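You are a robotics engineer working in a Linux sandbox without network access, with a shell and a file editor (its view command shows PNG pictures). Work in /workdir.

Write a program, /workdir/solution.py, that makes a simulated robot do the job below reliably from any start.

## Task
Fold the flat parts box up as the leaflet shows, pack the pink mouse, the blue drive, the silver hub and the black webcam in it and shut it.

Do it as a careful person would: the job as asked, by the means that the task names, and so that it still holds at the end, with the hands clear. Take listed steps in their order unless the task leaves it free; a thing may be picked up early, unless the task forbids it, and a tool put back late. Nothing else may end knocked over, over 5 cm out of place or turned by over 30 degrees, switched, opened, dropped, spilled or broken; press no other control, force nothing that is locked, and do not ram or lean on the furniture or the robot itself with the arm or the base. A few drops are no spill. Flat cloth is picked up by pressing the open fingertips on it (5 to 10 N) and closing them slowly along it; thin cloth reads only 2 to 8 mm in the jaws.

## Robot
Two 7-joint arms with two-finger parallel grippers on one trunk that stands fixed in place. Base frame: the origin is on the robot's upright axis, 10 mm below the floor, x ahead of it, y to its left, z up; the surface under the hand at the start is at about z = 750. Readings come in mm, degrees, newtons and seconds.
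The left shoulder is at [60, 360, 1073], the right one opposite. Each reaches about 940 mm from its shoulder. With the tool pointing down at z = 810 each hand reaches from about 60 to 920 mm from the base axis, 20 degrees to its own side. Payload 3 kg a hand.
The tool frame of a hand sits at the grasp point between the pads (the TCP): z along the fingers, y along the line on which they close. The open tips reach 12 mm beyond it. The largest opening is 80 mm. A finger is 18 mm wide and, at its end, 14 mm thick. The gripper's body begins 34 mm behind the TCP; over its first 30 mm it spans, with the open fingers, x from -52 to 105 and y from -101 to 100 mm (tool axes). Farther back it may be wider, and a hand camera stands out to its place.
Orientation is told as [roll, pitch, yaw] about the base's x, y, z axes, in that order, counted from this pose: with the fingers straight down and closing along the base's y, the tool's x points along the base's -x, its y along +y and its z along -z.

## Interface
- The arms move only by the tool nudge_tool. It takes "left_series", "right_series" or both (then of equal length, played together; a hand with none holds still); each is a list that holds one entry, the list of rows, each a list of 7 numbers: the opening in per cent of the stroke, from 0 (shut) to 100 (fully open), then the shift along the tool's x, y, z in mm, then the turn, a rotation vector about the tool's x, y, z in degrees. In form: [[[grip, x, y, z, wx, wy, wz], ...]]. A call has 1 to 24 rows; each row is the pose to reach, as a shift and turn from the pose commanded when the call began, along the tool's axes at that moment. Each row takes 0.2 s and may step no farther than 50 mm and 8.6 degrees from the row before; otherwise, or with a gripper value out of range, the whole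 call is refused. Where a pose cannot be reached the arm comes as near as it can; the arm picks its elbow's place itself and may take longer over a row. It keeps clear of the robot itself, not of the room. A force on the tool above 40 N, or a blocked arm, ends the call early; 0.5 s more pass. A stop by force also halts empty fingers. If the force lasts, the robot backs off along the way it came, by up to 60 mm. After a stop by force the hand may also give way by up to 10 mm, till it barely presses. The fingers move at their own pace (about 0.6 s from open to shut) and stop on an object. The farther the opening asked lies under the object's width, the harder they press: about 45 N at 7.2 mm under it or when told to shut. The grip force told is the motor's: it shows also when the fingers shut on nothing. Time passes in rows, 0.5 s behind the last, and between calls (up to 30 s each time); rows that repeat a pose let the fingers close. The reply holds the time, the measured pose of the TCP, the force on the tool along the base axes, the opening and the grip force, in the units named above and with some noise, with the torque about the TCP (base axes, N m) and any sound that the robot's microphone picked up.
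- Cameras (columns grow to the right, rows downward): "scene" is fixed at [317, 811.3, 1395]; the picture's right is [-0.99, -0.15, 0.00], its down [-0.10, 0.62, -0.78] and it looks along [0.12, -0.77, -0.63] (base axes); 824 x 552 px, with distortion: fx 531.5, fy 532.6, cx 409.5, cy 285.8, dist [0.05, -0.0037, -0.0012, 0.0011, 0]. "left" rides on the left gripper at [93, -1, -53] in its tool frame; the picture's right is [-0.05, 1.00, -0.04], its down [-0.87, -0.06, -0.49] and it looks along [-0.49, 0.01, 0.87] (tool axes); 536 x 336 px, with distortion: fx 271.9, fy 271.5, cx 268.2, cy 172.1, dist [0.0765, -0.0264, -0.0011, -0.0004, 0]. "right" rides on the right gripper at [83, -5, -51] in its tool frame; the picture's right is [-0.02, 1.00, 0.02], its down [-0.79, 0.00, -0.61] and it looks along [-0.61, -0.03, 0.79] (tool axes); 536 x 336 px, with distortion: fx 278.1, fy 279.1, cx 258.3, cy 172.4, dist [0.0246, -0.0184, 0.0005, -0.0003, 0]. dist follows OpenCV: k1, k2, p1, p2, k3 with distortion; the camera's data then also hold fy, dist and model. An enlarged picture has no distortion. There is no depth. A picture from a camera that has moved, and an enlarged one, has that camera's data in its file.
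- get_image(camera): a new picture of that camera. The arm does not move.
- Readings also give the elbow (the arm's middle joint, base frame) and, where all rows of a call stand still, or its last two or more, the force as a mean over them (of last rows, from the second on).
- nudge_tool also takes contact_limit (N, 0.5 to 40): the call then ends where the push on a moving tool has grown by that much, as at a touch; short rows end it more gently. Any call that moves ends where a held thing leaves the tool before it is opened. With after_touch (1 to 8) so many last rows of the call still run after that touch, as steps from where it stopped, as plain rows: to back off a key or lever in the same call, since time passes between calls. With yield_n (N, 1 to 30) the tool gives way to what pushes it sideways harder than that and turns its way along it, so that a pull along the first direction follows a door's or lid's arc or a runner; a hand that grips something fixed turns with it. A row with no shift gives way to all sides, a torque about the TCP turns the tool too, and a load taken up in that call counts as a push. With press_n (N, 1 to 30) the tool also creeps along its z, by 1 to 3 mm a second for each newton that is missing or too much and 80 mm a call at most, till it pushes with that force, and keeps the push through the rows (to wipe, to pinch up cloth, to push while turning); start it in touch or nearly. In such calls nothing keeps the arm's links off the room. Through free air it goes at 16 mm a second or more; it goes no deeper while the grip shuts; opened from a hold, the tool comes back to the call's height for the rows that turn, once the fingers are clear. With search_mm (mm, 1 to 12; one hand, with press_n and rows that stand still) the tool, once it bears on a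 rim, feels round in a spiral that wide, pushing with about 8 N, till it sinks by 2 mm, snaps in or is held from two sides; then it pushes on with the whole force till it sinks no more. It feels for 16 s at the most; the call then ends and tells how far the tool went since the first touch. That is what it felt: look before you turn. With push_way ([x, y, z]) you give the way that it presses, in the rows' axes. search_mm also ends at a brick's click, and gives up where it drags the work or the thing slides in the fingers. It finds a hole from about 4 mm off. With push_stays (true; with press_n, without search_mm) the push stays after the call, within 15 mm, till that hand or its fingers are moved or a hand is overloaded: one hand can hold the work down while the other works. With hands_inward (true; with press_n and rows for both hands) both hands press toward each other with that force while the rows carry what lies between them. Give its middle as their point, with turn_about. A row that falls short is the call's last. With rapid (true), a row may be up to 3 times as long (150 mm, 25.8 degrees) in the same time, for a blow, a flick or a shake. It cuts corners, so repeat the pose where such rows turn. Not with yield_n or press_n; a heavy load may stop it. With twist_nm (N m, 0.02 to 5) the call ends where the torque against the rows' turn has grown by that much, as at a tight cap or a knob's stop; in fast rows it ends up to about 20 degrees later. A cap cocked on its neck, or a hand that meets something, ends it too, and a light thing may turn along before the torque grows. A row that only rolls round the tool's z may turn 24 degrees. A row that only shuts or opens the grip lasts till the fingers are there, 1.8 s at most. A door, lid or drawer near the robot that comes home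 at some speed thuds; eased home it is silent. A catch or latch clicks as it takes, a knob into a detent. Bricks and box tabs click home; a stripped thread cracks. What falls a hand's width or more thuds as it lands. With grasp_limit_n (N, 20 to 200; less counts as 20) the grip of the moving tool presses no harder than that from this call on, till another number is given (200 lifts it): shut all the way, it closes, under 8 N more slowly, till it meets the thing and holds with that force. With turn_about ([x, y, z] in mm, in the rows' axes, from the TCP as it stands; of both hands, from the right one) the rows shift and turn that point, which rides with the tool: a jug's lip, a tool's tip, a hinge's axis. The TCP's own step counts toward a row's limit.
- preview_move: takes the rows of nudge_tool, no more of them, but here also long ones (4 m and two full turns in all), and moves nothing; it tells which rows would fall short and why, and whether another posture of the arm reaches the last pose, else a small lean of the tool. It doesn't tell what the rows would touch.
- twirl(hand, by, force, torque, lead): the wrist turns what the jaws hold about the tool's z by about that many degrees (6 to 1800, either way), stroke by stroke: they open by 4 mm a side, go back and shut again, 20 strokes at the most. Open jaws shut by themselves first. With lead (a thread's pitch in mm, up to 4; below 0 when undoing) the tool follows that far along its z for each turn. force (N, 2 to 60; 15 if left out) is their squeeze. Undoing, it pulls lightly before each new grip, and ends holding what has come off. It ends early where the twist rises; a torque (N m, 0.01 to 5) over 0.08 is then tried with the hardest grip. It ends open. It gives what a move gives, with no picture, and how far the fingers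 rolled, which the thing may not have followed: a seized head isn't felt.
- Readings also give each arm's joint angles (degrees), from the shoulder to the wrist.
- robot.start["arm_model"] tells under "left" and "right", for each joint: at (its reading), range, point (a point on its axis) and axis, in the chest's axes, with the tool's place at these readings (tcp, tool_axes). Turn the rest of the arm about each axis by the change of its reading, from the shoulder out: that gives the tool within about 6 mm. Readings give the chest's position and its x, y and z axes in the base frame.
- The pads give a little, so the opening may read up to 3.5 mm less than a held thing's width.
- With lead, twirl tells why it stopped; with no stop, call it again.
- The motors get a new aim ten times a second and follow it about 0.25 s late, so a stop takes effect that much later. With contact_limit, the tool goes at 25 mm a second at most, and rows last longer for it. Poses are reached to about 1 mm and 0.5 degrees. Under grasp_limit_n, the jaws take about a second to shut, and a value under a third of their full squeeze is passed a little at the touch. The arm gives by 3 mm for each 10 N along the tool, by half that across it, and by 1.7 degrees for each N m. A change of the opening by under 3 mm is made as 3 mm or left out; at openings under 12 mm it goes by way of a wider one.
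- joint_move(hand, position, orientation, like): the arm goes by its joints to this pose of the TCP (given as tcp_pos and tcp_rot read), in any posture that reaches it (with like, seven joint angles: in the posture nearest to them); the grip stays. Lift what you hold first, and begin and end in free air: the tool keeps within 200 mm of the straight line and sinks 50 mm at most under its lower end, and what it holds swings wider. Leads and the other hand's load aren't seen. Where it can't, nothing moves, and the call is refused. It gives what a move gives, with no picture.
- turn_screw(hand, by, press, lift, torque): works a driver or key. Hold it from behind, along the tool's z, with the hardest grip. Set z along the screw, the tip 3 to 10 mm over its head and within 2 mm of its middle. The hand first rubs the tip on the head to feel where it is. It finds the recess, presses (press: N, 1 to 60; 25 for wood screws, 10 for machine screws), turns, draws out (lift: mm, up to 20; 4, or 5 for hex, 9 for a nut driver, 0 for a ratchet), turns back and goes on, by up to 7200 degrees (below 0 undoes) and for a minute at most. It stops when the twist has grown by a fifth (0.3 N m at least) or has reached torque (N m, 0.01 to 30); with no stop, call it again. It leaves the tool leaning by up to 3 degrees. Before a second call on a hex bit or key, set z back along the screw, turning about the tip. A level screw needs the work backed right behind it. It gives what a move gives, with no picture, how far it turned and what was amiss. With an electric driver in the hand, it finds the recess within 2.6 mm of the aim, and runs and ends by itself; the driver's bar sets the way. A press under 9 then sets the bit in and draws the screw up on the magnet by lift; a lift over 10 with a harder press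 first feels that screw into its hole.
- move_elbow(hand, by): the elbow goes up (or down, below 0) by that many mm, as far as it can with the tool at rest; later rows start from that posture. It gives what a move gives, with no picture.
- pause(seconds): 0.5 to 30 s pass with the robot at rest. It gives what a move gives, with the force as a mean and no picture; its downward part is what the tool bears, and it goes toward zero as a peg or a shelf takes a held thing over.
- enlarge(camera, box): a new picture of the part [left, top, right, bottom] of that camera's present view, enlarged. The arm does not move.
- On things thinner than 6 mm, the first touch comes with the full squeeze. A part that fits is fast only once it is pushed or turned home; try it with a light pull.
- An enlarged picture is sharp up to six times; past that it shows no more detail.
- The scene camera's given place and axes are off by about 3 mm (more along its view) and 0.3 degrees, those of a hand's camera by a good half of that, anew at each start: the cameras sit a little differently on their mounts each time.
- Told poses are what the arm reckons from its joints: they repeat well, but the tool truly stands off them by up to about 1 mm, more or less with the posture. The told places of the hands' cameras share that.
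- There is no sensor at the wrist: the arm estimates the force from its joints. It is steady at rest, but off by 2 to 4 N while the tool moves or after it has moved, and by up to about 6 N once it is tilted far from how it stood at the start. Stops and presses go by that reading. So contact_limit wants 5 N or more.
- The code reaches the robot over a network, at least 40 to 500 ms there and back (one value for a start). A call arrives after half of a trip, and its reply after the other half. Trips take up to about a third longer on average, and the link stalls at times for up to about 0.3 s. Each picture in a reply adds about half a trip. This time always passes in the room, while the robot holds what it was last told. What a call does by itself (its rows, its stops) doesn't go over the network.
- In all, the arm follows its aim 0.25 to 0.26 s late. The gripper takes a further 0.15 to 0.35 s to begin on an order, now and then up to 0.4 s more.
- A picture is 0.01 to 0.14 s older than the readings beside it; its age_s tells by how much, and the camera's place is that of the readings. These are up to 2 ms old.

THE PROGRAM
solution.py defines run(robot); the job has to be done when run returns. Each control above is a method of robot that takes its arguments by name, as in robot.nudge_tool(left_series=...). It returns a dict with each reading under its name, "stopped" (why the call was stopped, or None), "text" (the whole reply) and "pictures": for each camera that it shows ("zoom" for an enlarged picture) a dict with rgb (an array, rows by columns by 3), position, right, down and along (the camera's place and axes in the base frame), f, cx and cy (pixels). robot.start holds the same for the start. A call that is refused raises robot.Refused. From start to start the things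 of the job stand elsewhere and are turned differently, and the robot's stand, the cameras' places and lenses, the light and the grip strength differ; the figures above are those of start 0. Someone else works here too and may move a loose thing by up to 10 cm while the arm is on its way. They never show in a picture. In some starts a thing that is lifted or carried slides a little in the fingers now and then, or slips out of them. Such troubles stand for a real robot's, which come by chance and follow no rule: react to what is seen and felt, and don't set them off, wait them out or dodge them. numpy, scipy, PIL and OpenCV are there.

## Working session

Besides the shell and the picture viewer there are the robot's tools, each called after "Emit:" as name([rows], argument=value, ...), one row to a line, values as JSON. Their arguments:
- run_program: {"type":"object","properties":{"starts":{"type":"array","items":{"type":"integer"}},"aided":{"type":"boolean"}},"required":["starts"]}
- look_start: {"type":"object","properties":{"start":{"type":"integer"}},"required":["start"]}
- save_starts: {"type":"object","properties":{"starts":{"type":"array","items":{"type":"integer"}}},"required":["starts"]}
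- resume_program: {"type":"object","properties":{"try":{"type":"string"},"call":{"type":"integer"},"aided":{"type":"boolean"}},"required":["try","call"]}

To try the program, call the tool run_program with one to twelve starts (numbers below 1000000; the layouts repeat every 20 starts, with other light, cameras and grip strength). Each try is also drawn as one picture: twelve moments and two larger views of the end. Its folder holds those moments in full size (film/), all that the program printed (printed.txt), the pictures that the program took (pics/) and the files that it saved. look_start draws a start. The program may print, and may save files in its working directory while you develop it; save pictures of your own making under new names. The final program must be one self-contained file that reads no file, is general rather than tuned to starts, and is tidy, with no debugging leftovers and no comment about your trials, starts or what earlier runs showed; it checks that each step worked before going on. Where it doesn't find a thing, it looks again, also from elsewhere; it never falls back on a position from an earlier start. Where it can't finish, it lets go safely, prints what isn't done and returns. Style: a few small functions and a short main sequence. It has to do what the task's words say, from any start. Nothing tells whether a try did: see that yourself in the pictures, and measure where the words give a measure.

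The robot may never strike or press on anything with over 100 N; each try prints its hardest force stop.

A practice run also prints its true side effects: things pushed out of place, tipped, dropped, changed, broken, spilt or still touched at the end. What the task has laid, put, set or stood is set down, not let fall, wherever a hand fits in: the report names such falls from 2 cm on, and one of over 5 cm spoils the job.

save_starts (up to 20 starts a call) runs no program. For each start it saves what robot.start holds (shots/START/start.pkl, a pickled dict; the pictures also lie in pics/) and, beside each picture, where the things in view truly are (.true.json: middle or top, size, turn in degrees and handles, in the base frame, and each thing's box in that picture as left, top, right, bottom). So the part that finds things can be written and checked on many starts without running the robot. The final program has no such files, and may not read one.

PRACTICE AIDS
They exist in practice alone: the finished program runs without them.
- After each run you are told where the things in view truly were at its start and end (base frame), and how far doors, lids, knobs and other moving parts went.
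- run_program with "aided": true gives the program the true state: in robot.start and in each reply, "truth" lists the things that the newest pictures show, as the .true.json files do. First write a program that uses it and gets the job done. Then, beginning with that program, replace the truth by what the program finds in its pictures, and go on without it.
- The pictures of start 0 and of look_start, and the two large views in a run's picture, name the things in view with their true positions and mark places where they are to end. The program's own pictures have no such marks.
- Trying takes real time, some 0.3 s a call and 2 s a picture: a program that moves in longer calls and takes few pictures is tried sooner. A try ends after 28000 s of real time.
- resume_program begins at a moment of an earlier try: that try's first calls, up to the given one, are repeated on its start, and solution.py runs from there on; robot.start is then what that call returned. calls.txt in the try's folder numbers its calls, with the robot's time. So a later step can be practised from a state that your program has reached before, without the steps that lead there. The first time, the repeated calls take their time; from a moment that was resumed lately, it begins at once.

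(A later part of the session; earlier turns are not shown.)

```bash
cd /workdir; for s in 60 62 64 66 72 75 78 56; do grep -B2 '!! stopped.* N $' runs/115_start$s/log.txt | grep -v '^--' | paste - - - | grep roll_edge | sed -E 's/roll_edge l //g; s/box[-+0-9.,]+//g; s/TILT[0-9]+//g; s/!! stopped in row/r/; s/\(left hand\)//; s/[[:space:]]+/ /g' | sed "s/^/$s /"; done
```

```text
60 #45 110,-1,7 ln6 F8,1,24 g67.9:17N rs=13 #46 108,-1,11 ln11 F-1,-0,4 g60.3:0N rs=5 r 2 : 40 N 
60 #496 101,216,4 ln1 F3,-2,23 g62.4:18N rw=7 #497 101,217,6 ln4 F-1,-1,2 g52.3:0N rw=1 r 2 : 44 N 
60 #635 -96,216,6 ln4 F-9,-2,25 g66.8:13N lw=27 #636 -95,216,8 ln7 F-2,-2,3 g57.2:2N r 2 : 50 N 
60 #655 -87,216,16 ln20 F-9,-1,27 g56.2:5N lw=66 #656 -83,217,19 ln25 F1,-1,9 g52.5:0N lw=49 r 2 : 47 N 
60 #775 2,278,9 ln10 F-7,4,26 g63.7:10N f=45 #776 3,278,11 ln11 F0,1,2 g54.3:2N f=47 r 2 : 49 N 
62 #161 101,-2,11 ln10 F-2,3,24 g71.8:12N rs=49 #162 101,-3,12 ln10 F-0,1,1 g69.4:0N rs=36 r 1 : 51 N 
62 #699 97,215,6 ln5 F-3,-0,26 g65.1:12N rw=37 #700 97,215,7 ln6 F1,-1,3 g55.8:1N r 2 : 43 N 
62 #804 -98,215,-9 ln4 F-13,1,23 g61.2:0N #805 -97,215,-9 ln5 F-3,0,4 g57.7:0N r 2 : 40 N 
62 #821 -98,215,-28 ln2 F0,-1,0 g65.9:0N #822 -98,215,-49 ln2 F1,-1,-2 g62.0:0N r 2 : 40 N 
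64 #101 94,30,19 ln24 F1,0,27 g53.9:6N rs=80 #102 93,30,21 ln26 F-0,1,5 g55.4:0N rs=48 r 1 : 46 N 
64 #119 95,-0,9 ln10 F1,1,22 g62.7:0N rs=62 #120 94,-1,10 ln9 F-1,1,4 g58.3:2N rs=68 r 2 : 43 N 
64 #137 95,-0,9 ln10 F1,2,25 g62.0:0N rs=64 #138 93,-0,9 ln9 F0,0,3 g57.4:2N rs=70 r 2 : 41 N 
64 #154 97,-0,7 ln6 F-0,1,24 g68.0:0N #155 97,-1,7 ln6 F2,0,5 g64.9:0N rs=54 r 2 : 40 N 
66 #90 94,-0,18 ln24 F1,1,27 g55.7:2N rs=81 #91 92,-0,20 ln26 F-3,2,3 g51.8:1N rs=50 r 1 : 46 N 
72 #44 110,-32,7 ln6 F6,1,24 g69.1:15N rs=13 #45 109,-32,10 ln10 F0,1,2 g62.8:0N rs=3 r 2 : 55 N 
72 #60 111,-31,4 ln2 F5,1,18 g61.5:4N rs=8 #61 111,-32,6 ln3 F3,0,0 g61.3:0N rs=4 r 2 : 64 N 
72 #102 110,-31,4 ln2 F3,0,24 g64.5:0N rs=10 #103 109,-32,6 ln4 F-2,2,8 g61.9:0N r 2 : 79 N 
75 #43 110,-3,2 ln2 F10,5,23 g67.5:15N #44 108,-4,3 ln2 F-2,2,1 g68.2:0N r 2 : 40 N 
75 #60 110,-4,7 ln6 F7,6,25 g68.6:16N rs=13 #61 108,-5,9 ln8 F1,2,2 g65.9:1N rs=0 r 2 : 42 N 
75 #76 110,-3,4 ln1 F5,2,24 g68.8:19N rs=5 #77 107,-4,8 ln5 F1,0,4 g65.9:3N rs=0 r 2 : 47 N 
78 #678 3,273,16 ln21 F-3,11,31 g56.5:6N f=63 #679 4,272,20 ln25 F-4,8,12 g52.2:0N f=39 r 2 : 47 N 
56 #38 109,-1,2 ln2 F1,6,25 g71.1:4N #39 108,-2,2 ln2 F-0,1,3 g67.1:0N r 2 : 40 N 
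56 #75 108,-1,3 ln0 F5,2,11 g71.5:1N #76 108,-0,3 ln0 F3,0,4 g67.5:0N r 2 : 40 N 
```

```bash
cd /workdir && dev/lg 110 56 30 42; dev/lg 115 56 30 39;  sed -n '/^def anchored/,/^def roll_edge/p' src/60_crease.py; for r in 100 101 102 103 104 105 106 107 108 109 110 114 115; do n=$(cat runs/${r}_*/log.txt 2>/dev/null | awk '/ descend /{d=1;next} /roll_edge/{if(d)n++} {d=0} END{print n+0}'); k=$(cat runs/${r}_*/log.txt 2>/dev/null | grep -B1 '!! stopped.* N $' | grep -c roll_edge); echo -n "$r: $k/$n  "; done
```

```text
#30 views_ove l 110,0,110 ln0 F1,1,1 g79.9:0N 
#31 LOOK True {'rs': -3} box-2,+1,+0.4
#32 descend l 110,-0,110 ln2 F0,1,1 g79.9:0N box-2,+1,+0.4
#33 descend l 110,-1,110 ln2 F-0,1,1 g79.9:0N box-2,+1,+0.4
#34 descend l 110,0,32 ln2 F1,1,-1 g79.9:0N box-2,+1,+0.4
#35 descend l 111,0,7 ln2 F2,1,3 g79.9:0N box-2,+1,+0.4
#36 roll_edge l 107,0,2 ln2 F4,-1,5 g72.9:0N box-3,+1,-0.6
#37 roll_edge l 107,0,2 ln2 F-4,6,25 g72.9:0N box-3,+1,-0.6
#38 roll_edge l 109,-1,2 ln2 F-1,5,22 g70.8:4N box-2,+0,-0.6
#39 roll_edge l 110,-1,2 ln2 F4,3,23 g69.7:12N box-2,-0,-0.6
#40 roll_edge l 110,-2,2 ln2 F2,4,25 g69.7:13N box-2,-0,-0.6
#41 roll_edge l 110,-2,4 ln2 F8,2,20 g68.7:19N box-1,-1,-0.6 rs=6
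#42 roll_edge l 110,-2,7 ln6 F8,2,25 g68.2:17N box-2,-1,-0.6 rs=12
#30 views_ove l 111,-0,111 ln0 F2,3,3 g79.9:0N 
#31 LOOK True {'rs': -7} box-3,+1,+0.8
#32 descend l 110,-0,110 ln2 F1,2,0 g79.9:0N box-3,+1,+0.8
#33 descend l 110,-0,110 ln2 F1,2,0 g79.9:0N box-3,+1,+0.8
#34 descend l 110,0,32 ln2 F1,1,3 g79.9:0N box-3,+1,+0.8
#35 descend l 110,-0,7 ln2 F0,1,-0 g79.9:0N box-3,+1,+0.8
#36 roll_edge l 107,-0,2 ln2 F5,3,4 g73.1:0N box-3,+1,+0.8
#37 roll_edge l 107,-0,2 ln2 F-2,10,25 g73.1:0N box-3,+1,+0.8
#38 roll_edge l 109,-1,2 ln2 F1,6,25 g71.1:4N box-3,-0,+0.8
#39 roll_edge l 108,-2,2 ln2 F-0,1,3 g67.1:0N box-6,-1,-0.2
def anchored(arm, crease, poses, force, rows=2):
    """Go through the poses, a few at a time, with the anchor pressed down. The box frame is eased
    sideways so that the table's friction takes a share of the pinch."""
    for first in range(0, len(poses), rows):
        arm.press(-UP, force, *poses[first:first + rows], push_stays=True, grasp_limit_n=20)
        box, excess = arm.cell.box, arm.force() * (1, 1, 0) - crease.out * force / 5
        arm.cell.box = Frame(box.to_base(excess / 12), box.yaw)


def roll_edge(arm, crease, first_roll, last_roll):
100: 0/6  101: 3/53  102: 0/0  103: 4/54  104: 0/0  105: 0/0  106: 0/0  107: 0/0  108: 0/9  109: 0/0  110: 3/106  114: 1/11  115: 23/131  
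```

```bash
cd /workdir && wc -l src/*.py && cat src/10_geometry.py src/20_blank.py src/30_arm.py
```

```text
  126 src/10_geometry.py
   72 src/20_blank.py
  178 src/30_arm.py
  193 src/40_plan.py
  211 src/45_sight.py
   50 src/46_things.py
  158 src/50_look.py
  137 src/60_crease.py
  289 src/62_tray.py
  112 src/70_pack.py
   60 src/80_shut.py
   24 src/90_job.py
 1610 total
"""Fold the flat parts box, pack the four things in it and shut it.

Lengths are in mm and angles in degrees. The box frame has its origin on the table under the
middle of the box's floor, y toward the lid and z up.
"""
import re
from collections import namedtuple
from contextlib import suppress
from functools import cached_property
from itertools import cycle, islice, product, tee

import cv2
import numpy as np
from scipy import ndimage
from scipy.optimize import least_squares
from scipy.spatial.distance import cdist
from scipy.spatial.transform import Rotation


class Trouble(Exception):
    """A step did not work out."""


# ---------------------------------------------------------------- geometry

def vec(*values):
    return np.array(values, float)


X, Y, UP = np.eye(3)
TOOL_DOWN = np.diag([-1.0, 1.0, -1.0])
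TIP, FINGER, OPEN = 12.0, 13.0, 80.0  # tips beyond the TCP, their thickness, widest opening
Pose = namedtuple("Pose", "p R gap")


def turn(axis, angle):
    return Rotation.from_rotvec(np.multiply.outer(angle, axis), degrees=True).as_matrix()


def heading(angle):
    return vec(np.cos(np.radians(angle)), np.sin(np.radians(angle)), 0)


def azimuth(v):
    return np.degrees(np.arctan2(v[..., 1], v[..., 0]))


def half_turns_off(angle):
    """The angle, brought between -90 and 90 by half turns."""
    return (angle + 90) % 180 - 90


def norm(v):
    return np.linalg.norm(v, axis=-1)


def along(corners, spacing):
    """Points along the line through the corners."""
    corners = np.asarray(corners, float)
    return np.vstack([np.linspace(a, b, int(norm(b - a) / spacing) + 2)
                      for a, b in zip(corners, corners[1:])])


def square_grid(reach, spacing):
    steps = np.arange(-reach, reach + spacing / 2, spacing)
    return np.dstack(np.meshgrid(steps, steps, 0))


def box_distance(points, low, high):
    """Signed distance of points from an axis-aligned box."""
    out = np.maximum(np.subtract(low, points), np.subtract(points, high))
    return norm(np.maximum(out, 0)) + np.minimum(out.max(-1), 0)


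def tool(camera, lean=0, toward=0):
    """Tool axes: fingers down, camera toward one azimuth, wrist leaning toward another."""
    return turn(heading(toward + 90), lean) @ turn(UP, camera - 180) @ TOOL_DOWN


def tips(point, R, gap, side=None):
    """The pose with the middle of the fingertips at the point or, given a side (an azimuth),
    the gripping edge of the fingertip on that side."""
    y = 0 if side is None else gap / 2 * np.sign(R[:, 1] @ heading(side))
    return Pose(point - R @ vec(0, y, TIP), R, gap)


def tip_of(pose):
    return pose.p + TIP * pose.R[:, 2]


def shifted(pose, by):
    return pose._replace(p=pose.p + by)


def swung(pivot, axis, angle):
    """The frame that is turned about the line through the pivot."""
    return Frame(pivot - turn(axis, angle) @ pivot, R=turn(axis, angle))


class Frame:
    """A place with its axes."""

    def __init__(self, origin, yaw=0.0, R=None):
        self.origin, self.R = np.array(origin, float), turn(UP, yaw) if R is None else R
        self.yaw = azimuth(self.R[:, 0])

    def to_base(self, points):
        return np.asarray(points, float) @ self.R.T + self.origin

    def to_local(self, points):
        return (np.asarray(points, float) - self.origin) @ self.R

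    def place(self, pose):
        return Pose(self.to_base(pose.p), self.R @ pose.R, pose.gap)

    def relative(self, pose):
        return Pose(self.to_local(pose.p), self.R.T @ pose.R, pose.gap)

    def moved(self, x, y, yaw, z=0.0):
        return Frame(self.origin + (x, y, z), self.yaw + yaw)

    def distance(self, other, radius):
        """How far a point that far from the origin lies from its place in the other frame."""
        return norm(other.origin - self.origin) + radius * norm(other.R[:, 0] - self.R[:, 0])


# ---------------------------------------------------------------- the blank

CARD, WALL = 3.0, 45.0  # its thickness, and the height of the box's walls
Panel = namedtuple("Panel", "parent outward hinge outline")


def mirrored(half):
    return half + [(-x, y) for x, y in reversed(half)]


def cut_blank():
    """The panels as they lie flat: parent, azimuth away from it, place of the crease, outline."""
    panels = {
        "floor": Panel(None, 0, 0, mirrored([(101.5, -81.5), (101.5, 81.5)])),
        "front wall": Panel("floor", -90, 81.5, mirrored([(102.5, -126.5), (102.5, -81.5)])),
        "wall top": Panel("front wall", -90, 126.5, mirrored([(98.5, -133.3), (98.5, -126.5)])),
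        "inner wall": Panel("wall top", -90, 133.3, mirrored([(95.5, -175.3), (98.5, -133.3)])),
        "back wall": Panel("floor", 90, 81.5, mirrored([(101, 81.5), (101, 126.5)])),
        "lid": Panel("back wall", 90, 126.5, mirrored([(97.2, 126.5), (97.2, 279.3)])),
        "flap": Panel("lid", 90, 279.3, mirrored([(91.5, 279.3), (80, 315.5)])),
    }
    for side, sign, outward in (("right", 1, 0), ("left", -1, 180)):
        for name, parent, way, hinge, outline in (
            ("side", "floor", outward, 101.5,
             [(101.5, -78.3), (146.5, -78.3), (146.5, 78.3), (101.5, 78.3)]),
            ("back ear", f"{side} side", 90, 78.3,
             [(104, 78.3), (144.5, 78.3), (144.5, 110), (134.5, 130), (104, 130)]),
            ("front ear", f"{side} side", -90, 78.3,
             [(104, -136.5), (134, -136.5), (144, -116), (144, -78.3), (104, -78.3)]),
            ("wing", "lid", outward, 97.2,
             [(97.2, 131.5), (106, 134), (118, 146), (133.2, 172), (133.2, 258), (97.2, 272)]),
        ):
            panels[f"{side} {name}"] = Panel(parent, way, hinge,
                                             [(sign * x, y) for x, y in outline][::sign])
    return panels


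PANELS = cut_blank()
COVER = ("back wall", "lid", "left wing", "right wing", "flap")  # still free once the tray is locked


def folded(name, angles, points=None):
    """Where points of a panel (its outline if none are given) are at these crease angles."""
    points = np.array(PANELS[name].outline if points is None else points, float)
    if points.shape[1] == 2:
        points = np.column_stack([points, np.full(len(points), CARD / 2)])
    while (panel := PANELS[name]).parent:
        pivot = heading(panel.outward) * panel.hinge + UP * CARD / 2
        points = (points - pivot) @ turn(heading(panel.outward - 90), angles.get(name, 0)).T + pivot
        name = panel.parent
    return points


def edges(angles, spacing=12):
    """Points along the edges of all panels."""
    outlines = [folded(name, angles) for name in PANELS]
    return np.vstack([along([*corners, corners[0]], spacing) for corners in outlines])


def standing_edges(angles):
    points = edges(angles)
    return points[points[:, 2] > 2 * CARD]


def faces(angles):
    """The outlines of both faces of all panels."""
    both = [folded(name, angles, [(*corner, z) for z in (0, CARD) for corner in panel.outline])
            for name, panel in PANELS.items()]
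    return [face for corners in both for face in np.split(corners, 2)]



# ---------------------------------------------------------------- the arms

HAND_BOXES = [((-22, -101, -60), (22, 101, -34)), ((-32, -101, -140), (32, 101, -60)),
              ((-52, -40, -80), (-20, 40, -40)), ((20, -12, -95), (80, 12, -55))]
FULL_GRIP = 200
FINGER_BOXES = [((-9, 0, -7), (9, FINGER, TIP)), ((-10, 4, -16), (10, 20, -7)),
                ((-11, 8, -34), (11, 26, -16))]


class Arm:
    """One arm: a model of its links, and the calls that move it. Poses are in the box frame."""

    def __init__(self, cell, name):
        start = cell.robot.start
        self.cell, self.robot, self.name = cell, cell.robot, name
        self.model = {key: np.array(value) for key, value in start["arm_model"][name].items()}
        self.chest = vec(*start["chest position"])
        self.shoulder = self.chest + self.model["point"][0]
        self.sign = self.model["axis"][0][2]
        self.commanded = hand = cell.box.place(self.measured())
        self.camera = (start["pictures"][name]["position"] - hand.p) @ hand.R
        self.mount = np.zeros(7)  # the camera's error: shift, turn, and pixels lost at an edge
        self.white = None         # the table's colour in that camera

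    @property
    def aim(self):
        return self.cell.box.relative(self.commanded)

    @aim.setter
    def aim(self, pose):
        self.commanded = self.cell.box.place(pose)

    def read(self, key):
        return np.array(self.cell.reply[f"{self.name}_{key}"], float)

    def measured(self):
        R = Rotation.from_euler("xyz", self.read("tcp_rot"), degrees=True).as_matrix() @ TOOL_DOWN
        return self.cell.box.relative(Pose(self.read("tcp_pos"), R, float(self.read("finger_gap"))))

    def force(self):
        return self.read("contact_force") @ self.cell.box.R

    def joints(self):
        return self.read("joint angles")

    def links(self, q):
        """Joint points, joint axes, tool place and tool axes for rows of joint angles."""
        R, shift, points, axes = np.tile(np.eye(3), (len(q), 1, 1)), self.chest, [], []
        model = self.model
        for axis, point, angle in zip(model["axis"], model["point"], (q - model["at"]).T):
            points.append(R @ point + shift)
            axes.append(R @ axis)
            R = R @ turn(axis, angle)
            shift = points[-1] - R @ point
        return np.array(points), np.array(axes), R @ model["tcp"] + shift, R @ model["tool_axes"].T

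    def solve(self, poses, swivel=0.0):
        """Joint angles for the poses, and the degrees to spare before a joint's limit."""
        p, R, _ = map(np.array, zip(*map(self.cell.box.place, poses)))
        q = np.tile(vec(0, 15, 0, 120, 0, 50, 0), (len(p), 1))
        bearing = azimuth(p - 200 * R[:, :, 2] - self.shoulder)
        q[:, 0], q[:, 2] = self.sign * bearing - 0.8 * swivel, swivel
        q[:, 6] = self.sign * (bearing - azimuth(R[:, :, 0]) + 180)
        liked = q.copy()
        for pull in [0.6] * 9 + [0] * 3:
            points, axes, at, now = self.links(q)
            error = np.hstack([(p - at) / 300, np.cross(now, R, axis=1).sum(2) / 2])[..., None]
            J = np.dstack([np.cross(axes, at - points) / 300, axes]).transpose(1, 2, 0)
            Jt = J.transpose(0, 2, 1)
            step = np.radians((liked - q) * (0, 0, pull, 0, pull, 0, 0))[..., None]
            step = (step + Jt @ np.linalg.solve(J @ Jt + 1e-4 * np.eye(6), error - J @ step))[..., 0]
            q += np.degrees(step / np.maximum(1, 2 * np.abs(step).max(1, keepdims=True)))
        q[:, 6] = (q[:, 6] + 225) % 360 - 225
        low, high = self.model["range"].T
        low = np.maximum(low, (-180, -180, -180, 35, -180, -180, -360))  # the elbow stays bent
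        spare = np.minimum(q - low, high - q).min(1)
        return q, np.where(norm(error[..., 0]) < 0.003, spare, -90)

    def balls(self, q):
        """The arm as balls (centres, radii): first its foot, last its hand."""
        (_, shoulder, _, elbow, wrist, _, flange), axes, p, R = self.links(np.atleast_2d(q))
        x, y, z = R.transpose(2, 0, 1)
        upper, fore = self.sign * axes[2], self.sign * axes[4]
        balls = [(shoulder - UP * d, r) for d, r in ((290, 90), (200, 68), (120, 64))]
        balls += [(shoulder + axes[1] * d, 62) for d in (-60, 60)]
        balls += [(shoulder + upper * d, 60) for d in (130, 235)]
        balls += [(elbow + axes[3] * d, 58) for d in (-55, 55)]
        balls += [(wrist - fore * d + axes[5] * s, r) for d, s, r in (
            (295, 0, 58), (220, 0, 58), (175, 45, 45), (130, 72, 35), (90, 82, 35), (50, 88, 36),
            (0, 82, 50), (0, 35, 50), (0, -5, 50))]
        balls += [(flange - z * d, 48) for d in (145, 107, 71, 35)]
        balls += [(p - z * d + y * s, r) for d, r in ((120, 30), (88, 34), (58, 27))
                  for s in (-77, -38, 0, 38, 77)]
        balls += [(p - z * 62 - x * 28 + y * s, 27) for s in (-25, 25)]
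        balls += [(p + R @ (self.camera - (3, 0, 8)), 26)]
        return np.stack([ball[0] for ball in balls], 1), vec(*[ball[1] for ball in balls])

    def clearance(self, pose, q, card, things):
        """How far the hand and the forearm stay from points on the card and on things,
        and the fingers from the latter."""
        points = np.vstack([card, things, UP * 1e4])
        local = (points - pose.p) @ pose.R
        boxes = HAND_BOXES + [(self.camera - (22, 18, 26), self.camera + (15, 18, 10))]
        gaps = [box_distance(local, *box).min() for box in boxes]
        local[:, 1] = np.abs(local[:, 1]) - pose.gap / 2
        gaps += [box_distance(local[len(card):], *box).min() for box in FINGER_BOXES]
        centres, radii = self.balls(q)
        return min(*gaps, (cdist(self.cell.box.to_base(points), centres[0]) - radii)[:, :22].min())

    def jump(self, pose, q):
        """Go to the pose by the joints."""
        p, R, _ = self.cell.box.place(pose)
        angles = Rotation.from_matrix(R @ TOOL_DOWN).as_euler("xyz", degrees=True)
        try:
            self.cell.reply = self.robot.joint_move(hand=self.name, position=p.tolist(),
                                                    orientation=angles.tolist(), like=q.tolist())
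        except self.robot.Refused as refusal:
            raise Trouble(f"the {self.name} arm finds no way: {refusal}") from None
        self.aim = pose._replace(gap=self.aim.gap)
        self.check()

    def move(self, *poses, step=30, settle=0, loaded=False, **options):
        """Go through the poses in straight lines, at most step mm a row. Card that gives way in
        the fingers stops the robot as a lost load does; with no load, the move then goes on."""
        path = [self.aim]
        for pose in poses:
            last = path[-1]
            swing = Rotation.from_matrix(last.R.T @ pose.R).as_rotvec(degrees=True)
            count = int(max(norm(pose.p - last.p) / step, norm(swing) / 6)) + 1
            path += [Pose(last.p + (pose.p - last.p) * t, last.R @ turn(swing, t), pose.gap)
                     for t in np.arange(1, count + 1) / count]
        path = path[1:] + path[-1:] * settle
        while path:
            part, path, (p, R, _) = path[:24], path[24:], self.aim
            rows = vec(*[(np.clip(100 * pose.gap / OPEN, 0, 100), *(pose.p - p) @ R,
                          *Rotation.from_matrix(R.T @ pose.R).as_rotvec(degrees=True)) for pose in part])
            self.cell.reply = self.robot.nudge_tool(**{f"{self.name}_series": [rows.tolist()]}, **options)
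            self.aim = part[-1]
            gave_way = re.search(r"row (\d+).*left the tool", self.cell.reply["stopped"] or "")
            if gave_way and not loaded:
                self.sync()
                path = part[int(gave_way[1]) - 1:] + path
            else:
                self.check()

    def check(self):
        reply = self.cell.reply
        if reply["stopped"] or "out of reach" in reply["text"]:
            self.sync()
            raise Trouble(f"the {self.name} arm {reply['stopped'] or 'does not reach'}")

    def sync(self):
        """Take the measured pose as the commanded one; right after a stop and in free air."""
        self.aim = self.measured()._replace(gap=self.aim.gap)

    def grip(self, gap, **options):
        self.move(self.aim._replace(gap=gap), settle=1, **options)

    def lower(self, height, step):
        """Lower the fingertips to that height, or till something is felt."""
        with suppress(Trouble):
            self.move(shifted(self.aim, UP * (height - tip_of(self.aim)[2])), step=step, contact_limit=7)

    def press(self, way, force, *poses, **options):
        """Push that way with that force while going through the poses."""
        self.move(*poses, press_n=force, push_way=(way @ self.aim.R).tolist(), **options)

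    def drag(self, shift):
        """Press on what lies under the fingertips and slide it by that shift."""
        self.press(-UP, 10, settle=6)
        self.press(-UP, 10, shifted(self.aim, shift), step=3)

    def back_off(self, *shifts, step=20):
        """Leave a contact by these shifts, one after the other."""
        self.move(*[shifted(self.aim, by) for by in np.cumsum(shifts, 0)], step=step)
        self.sync()
```

```bash
cd /workdir && cat src/40_plan.py src/50_look.py
```

```text
# ---------------------------------------------------------------- keeping clear

LEAFLET_HALF, LEAFLET_HEIGHT, LEAFLET_SLOPE = 210.0, 265.0, 62.0
ARM_MARGIN, LEAFLET_MARGIN, AMPLE = 22.0, 6.0, 20.0
VIEW_HEIGHT = 230.0
SWIVELS = vec(0, -30, 30, -55, 55)

# A way to do something: poses to go through, the card's edges at each of them (or at all of
# them), and what else tells this way from the others.
Way = namedtuple("Way", "arm poses card how", defaults=(None, None))


class Cell:
    """The two arms and what is known about the table."""

    def __init__(self, robot):
        self.robot, self.reply = robot, robot.start
        self.box = Frame((0, 0, 745))             # the plain table frame until the box is found
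        self.angles = dict.fromkeys(PANELS, 0.0)  # how far each panel is folded
        self.leaflet = Frame((1e4, 0, 0))         # the middle of its foot, with x pointing into it
        self.things = {}                          # frames of the loose things
        self.table = None                         # on its near edge, with x pointing into it
        self.arms = self.left, self.right = Arm(self, "left"), Arm(self, "right")

    def other(self, arm):
        return self.right if arm is self.left else self.left


def leaflet_distance(cell, points):
    x, y, z = np.moveaxis(cell.leaflet.to_local(points), -1, 0)
    cos, sin, _ = heading(LEAFLET_SLOPE)
    face = np.maximum.reduce([z * cos - x * sin, z - LEAFLET_HEIGHT, -x])
    beside = np.abs(y) - LEAFLET_HALF
    return np.where(beside > 0, np.hypot(np.maximum(face, 0), beside), face)


def room(cell, arm, q, others):
    """For rows of joint angles, the mm to spare from the leaflet, the table, the arm's own
    foot and the other arm in those postures."""
    (centres, radii), (theirs, their_radii) = arm.balls(q), cell.other(arm).balls(others)
    apart = np.min([(cdist(centres.reshape(-1, 3), balls) - their_radii).min(1) for balls in theirs], 0)
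    spare = [leaflet_distance(cell, centres) - radii - LEAFLET_MARGIN,
             2 * (centres[:, 3:22, 2] - radii[3:22] - cell.box.origin[2]),
             apart.reshape(len(centres), -1) - radii - ARM_MARGIN]
    spare += [norm(centres[:, 15:] - centres[:, [k]]) - radii[15:] - radii[k] - 10 for k in range(5)]
    return np.min([part.min(1) for part in spare], 0)


def travel(cell, arm, pose, swivel=0.0):
    """Take the hand through free air to the pose, by a detour if the direct way is tight."""
    start, end = arm.joints(), arm.solve([pose], swivel)[0][0]
    lowest = cell.box.origin[2] + min(arm.aim.p[2], pose.p[2]) - 12

    def spare_along(a, b):
        t = np.linspace(0, 1, 13)[:, None, None]
        path = (a * (1 - t) + b * t).reshape(-1, 7)
        return np.minimum(room(cell, arm, path, cell.other(arm).joints()),
                          2 * (arm.links(path)[2][:, 2] - lowest)).reshape(13, -1)

    direct = spare_along(start, end)
    enough = min(direct[0, 0], direct[-1, 0], AMPLE) - 3
    if direct.min() < enough:
        detours = [Pose(p + vec(dx, -arm.sign * dy, dz) @ cell.box.R, cell.box.R.T @ R, pose.gap)
                   for p, R in product((arm.aim.p, pose.p), arm.links(np.linspace(start, end, 5))[3])
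                   for dx, dy, dz in product((-80, 0, 80), (0, 70, 160), (20, 110))]
        via, spare = arm.solve(detours)
        spare = np.min([spare_along(start, via).min(0), spare_along(via, end).min(0), 3 * spare], 0)
        best = np.argmax(np.minimum(spare, enough) - (norm(via - start) + norm(via - end)) / 200)
        if max(spare[best], direct.min()) < min(enough, -8):
            raise Trouble(f"the {arm.name} arm has no clear way")
        if spare[best] > direct.min():
            arm.jump(detours[best], via[best])
    arm.jump(pose, end)


def safe_height(cell):
    """The height at which the fingertips pass over the card and see it well."""
    return standing_edges(cell.angles)[:, 2].max(initial=70) + 40


def rise(cell, arm, height=None):
    """Lift the fingertips straight up to a safe height."""
    missing = (height or safe_height(cell)) - tip_of(arm.measured())[2]
    if missing > 3:
        arm.back_off(UP * missing)


def let_go(cell, arm):
    if arm.aim.gap < 32:
        arm.grip(max(32, arm.measured().gap + 8))
    while arm.read("grip_force") > 2 and arm.aim.gap < OPEN:
        arm.grip(min(arm.aim.gap + 12, OPEN))
    rise(cell, arm)


def withdraw(cell):
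    """Open and lift both hands, whatever they were doing."""
    for arm in cell.arms[::-1]:
        with suppress(Trouble):
            let_go(cell, arm)


def described(step, *arguments):
    return ": ".join([step.__name__.replace("_", " "), *arguments])


def attempt(cell, step, *arguments, tries=5):
    """Do the step; where it goes wrong, take the hands off and begin it again."""
    for remaining in reversed(range(tries)):
        try:
            return step(cell, *arguments)
        except Trouble as trouble:
            print(f"{described(step, *arguments)} failed: {trouble}")
            withdraw(cell)
            if not remaining:
                raise


def overhead(cell, arm, x, y, height):
    """The pose over a place in the base frame, with the camera looking away from the robot."""
    return tips(cell.box.to_local((x, y, cell.box.origin[2] + height)), tool(180 - cell.box.yaw),
                arm.aim.gap)


def parking(cell, arm):
    return overhead(cell, arm, 440, -arm.sign * 520, 280)


def stand_by(cell, arm):
    """Take the arm to its own side, out of the other one's way."""
    if norm(parking(cell, arm).p - arm.aim.p) > 30:
        rise(cell, arm)
        travel(cell, arm, parking(cell, arm))


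def hovering(cell, pose):
    return shifted(pose, UP * max(0, safe_height(cell) - tip_of(pose)[2]))


def upright(pose, height=0):
    """The pose with the fingers straight down over the same point, at least that high."""
    x, y, z = tip_of(pose)
    return tips(vec(x, y, max(z, height)), tool(azimuth(pose.R[:, 0])), pose.gap)


def rate(cell, way, alone, things, helper):
    """How well the arm goes that way (-inf: not at all), with the best swivel of its elbow and
    the pose to begin from."""
    arm, other, above = way.arm, cell.other(way.arm), hovering(cell, way.poses[0])
    others = other.solve([parking(cell, other)])[0] if alone else other.joints()
    path = [upright(above, VIEW_HEIGHT), upright(above)] * alone + [above, *way.poses]
    q, spare = arm.solve(path * len(SWIVELS), np.repeat(SWIVELS, len(path)))
    spare = np.minimum(room(cell, arm, q, others), 3 * (spare - 2)).reshape(len(SWIVELS), -1).min(1)
    q = q.reshape(len(SWIVELS), -1, 7)
    spare = np.minimum(spare.clip(max=AMPLE), 85 - np.abs(np.diff(q, axis=1)).max((1, 2)))
    cards = way.card or [standing_edges(cell.angles)]
    for k in np.flatnonzero(spare > -8):
        spare[k] = min(spare[k], 4 * min(map(arm.clearance, way.poses, q[k, -len(way.poses):],
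                                             cycle(cards), cycle([things]))))
    scores = np.where(spare > -8, spare - np.abs(SWIVELS) / 12, -np.inf)
    if helper:
        scores += room(cell, arm, q[:, -1], other.solve(helper)[0]).clip(max=5)
    return scores.max(), SWIVELS[np.argmax(scores)], path[0]


def reach(cell, ways, alone=True, touching=None, helper=()):
    """Choose one of the ways, of equal ones the first, and take its hand over its first pose.
    Unless the other hand is needed where it is, that one makes room. Helper tells poses that
    the other hand is to take while this one stays at the way's end."""
    things = cell.box.to_local(thing_points(cell, but=touching))
    if touching:
        walls = (standing_edges(cell.angles) + square_grid(4, 8)[:, :, None]).reshape(-1, 3)
        things = np.vstack([things, walls, walls * (1, 1, 0.25)])
    scores, swivels, begins = zip(*[rate(cell, way, alone, things, helper) for way in ways])
    best = int(np.argmax(scores - np.linspace(0, 8, len(ways))))
    if scores[best] == -np.inf:
        raise Trouble("no hand finds room")
    arm = ways[best].arm
    if alone:
        stand_by(cell, cell.other(arm))
    rise(cell, arm)
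    travel(cell, arm, begins[best], swivels[best])
    return ways[best]


def descend(cell, arm, pose, **options):
    """Come down to the pose from over it, with the fingers set before."""
    arm.move(hovering(cell, pose))
    arm.grip(pose.gap)
    arm.move(shifted(pose, UP * 25), step=20, **options)
    arm.move(pose, step=8, **options)


# ---------------------------------------------------------------- looking

LOOKOUTS = [(350, -200), (350, 200), (560, -150), (560, 200), (400, -20), (420, -380)]
LOOKOUT_HEIGHT = 330
LEAFLET_DRAWINGS = [  # its brown drawings, as (along the foot, up the slope)
    [(156, 45), (104, 89), (44, 60), (98, 17)], [(-75, 80), (-128, 80), (-128, 17), (-75, 17)],
    [(-106, 135), (-147, 170), (-198, 147), (-157, 114)]]


def lookouts(cell):
    """Pictures of the table from one place after another."""
    for x, y in LOOKOUTS:
        arm = cell.left if y > 0 else cell.right
        reach(cell, [Way(arm, [overhead(cell, arm, x, y, LOOKOUT_HEIGHT)])])
        yield View(arm)


def find_outlines(name, views, outlines, guess, swing):
    """Look for the outlines in more and more of the views."""
    seen = [next(views)]
    for view in views:
        seen.append(view)
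        frame, share = locate(seen, outlines, guess, 260, swing)
        if share > 0.5:
            return frame
    raise Trouble(f"the {name} is nowhere to be seen")


def find_box(cell, views):
    guess = Frame((540, 150, cell.box.origin[2]))
    cell.box = find_outlines("box", views, faces(cell.angles), guess, 90)


def find_leaflet(cell, views):
    cos, sin, _ = heading(LEAFLET_SLOPE)
    drawings = [vec(*[(up * cos, y, up * sin) for y, up in corners]) for corners in LEAFLET_DRAWINGS]
    cell.leaflet = find_outlines("leaflet", views, drawings, Frame((780, 100, cell.box.origin[2])), 40)


def find_thing(cell, name, views):
    for view in views:
        score, frame = spot(view, name, vec(580, 0, cell.box.origin[2]), 420)
        if score > LIKE_ENOUGH and leaflet_distance(cell, frame.origin + UP * 20) > 0:
            cell.things[name] = frame
            return
    raise Trouble(f"the {name} is nowhere to be seen")


def track(cell, name, views):
    """Find the thing again in the views; failing that, from elsewhere. Tells whether they show it."""
    last = cell.things[name]
    for view in views:
        score, frame = spot(view, name, last.origin, 120)
        if score > LIKE_ENOUGH:
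            cell.things[name] = Frame(frame.origin, last.yaw + half_turns_off(frame.yaw - last.yaw))
            return True
    find_thing(cell, name, lookouts(cell))
    return False


def find_table_edge(cell, views):
    """The line on the robot's side of the box that has table on one side and not on the other."""
    def tints(view, points):
        return np.dstack([view.sample(np.where(view.seen, part, np.nan), points, np.nan)
                          for part in view.tint]) / (0.25, 0.06, 0.06)

    def scores(yaw):
        lines = middles[:, None] + np.outer(np.arange(-450, 450, 8), heading(yaw + 90))
        for view in views:
            inner, outer = (np.mean([tints(view, lines + side * by * heading(yaw)) for by in (4, 8)], 0)
                            for side in (1, -1))
            telling = (norm(inner) < 1.3) & (outer[..., 1:].sum(2) < 4)
            yield np.where(telling, np.clip(norm(inner - outer) - 0.4, 0, 0.6), 0).sum(1)

    middles = cell.box.origin - np.outer(np.arange(80, cell.box.origin[0] - 230, 4), X)
    yaws = np.arange(-24, 25)
    k, n = np.unravel_index(np.argmax([sum(scores(yaw)) for yaw in yaws]), (len(yaws), len(middles)))
    cell.table = Frame(middles[n], yaws[k])


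def feel_table(cell):
    """Find the table's height by touching the blank."""
    arm, (near,), *_ = reach(cell, [Way(cell.left, [tips(UP * 24, tool(camera), 40)])
                                    for camera in (90, 180)])
    arm.move(near, step=20)
    arm.lower(-14, step=1.7)
    arm.press(-UP, 9, settle=15)
    if arm.force()[2] < 5:
        raise Trouble("the table is not to be felt")
    cell.box = cell.box.moved(0, 0, 0, tip_of(arm.measured())[2] - CARD)


def views_of_blank(cell):
    for arm, middle, cameras in ((cell.left, (0, 60, 230), (0, 90, 180, -90)),
                                 (cell.right, (0, -20, 230), (180, -90, 0))):
        for camera in cameras:
            with suppress(Trouble):
                reach(cell, [Way(arm, [tips(middle + back * heading(camera), tool(camera), OPEN)])
                             for back in (80, 0)])
                yield View(arm)


def survey(cell):
    """Find the blank, the leaflet and the things."""
    for arm in cell.arms:
        rise(cell, arm, LOOKOUT_HEIGHT)
    views = iter(tee(lookouts(cell), 5 + len(THINGS)))
    find_box(cell, next(views))
    find_leaflet(cell, next(views))
    feel_table(cell)
    find_box(cell, next(views))
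    find_leaflet(cell, next(views))
    around = [*islice(next(views), 2), *views_of_blank(cell)]
    calibrate(cell, around)
    find_table_edge(cell, around)
    for name in THINGS:
        find_thing(cell, name, next(views))


def views_over(cell, way):
    """Pictures from high over the way's first pose, where the hand is, and from nearer to it."""
    high = View(way.arm)
    way.arm.move(upright(hovering(cell, way.poses[0])), settle=1)
    return [View(way.arm), high]


def look(cell, views, *loose):
    """Find the box again in the views, with its crease angles; failing that, from elsewhere.
    Tells whether it is about where it was expected."""
    expected = cell.box
    frame, angles, share = match_box(views, expected, cell.angles, loose)
    if share < 0.55:
        find_box(cell, lookouts(cell))
        return False
    cell.box, cell.angles = frame, angles
    return expected.distance(frame, 150) < 20


def approach(cell, ways, *loose, helper=()):
    """Like reach, with a look at the box from over the first pose."""
    for _ in range(4):
        way = reach(cell, ways, helper=helper)
        if look(cell, views_over(cell, way), *loose):
            return way
    raise Trouble("the box is not where it seemed")


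def confirm(cell, arm, name, least):
    """See that the panel stays folded by at least that angle."""
    panel = PANELS[name]
    middle = folded(name, cell.angles).mean(0) * (1, 1, 0) + UP * safe_height(cell)
    ways = [Way(hand, [tips(middle, tool(panel.outward + by), OPEN)])
            for hand, by in product((arm, cell.other(arm)), (90, -90))]
    approach(cell, ways, name)
    if cell.angles[name] < least:
        raise Trouble(f"the {name} springs back")
```

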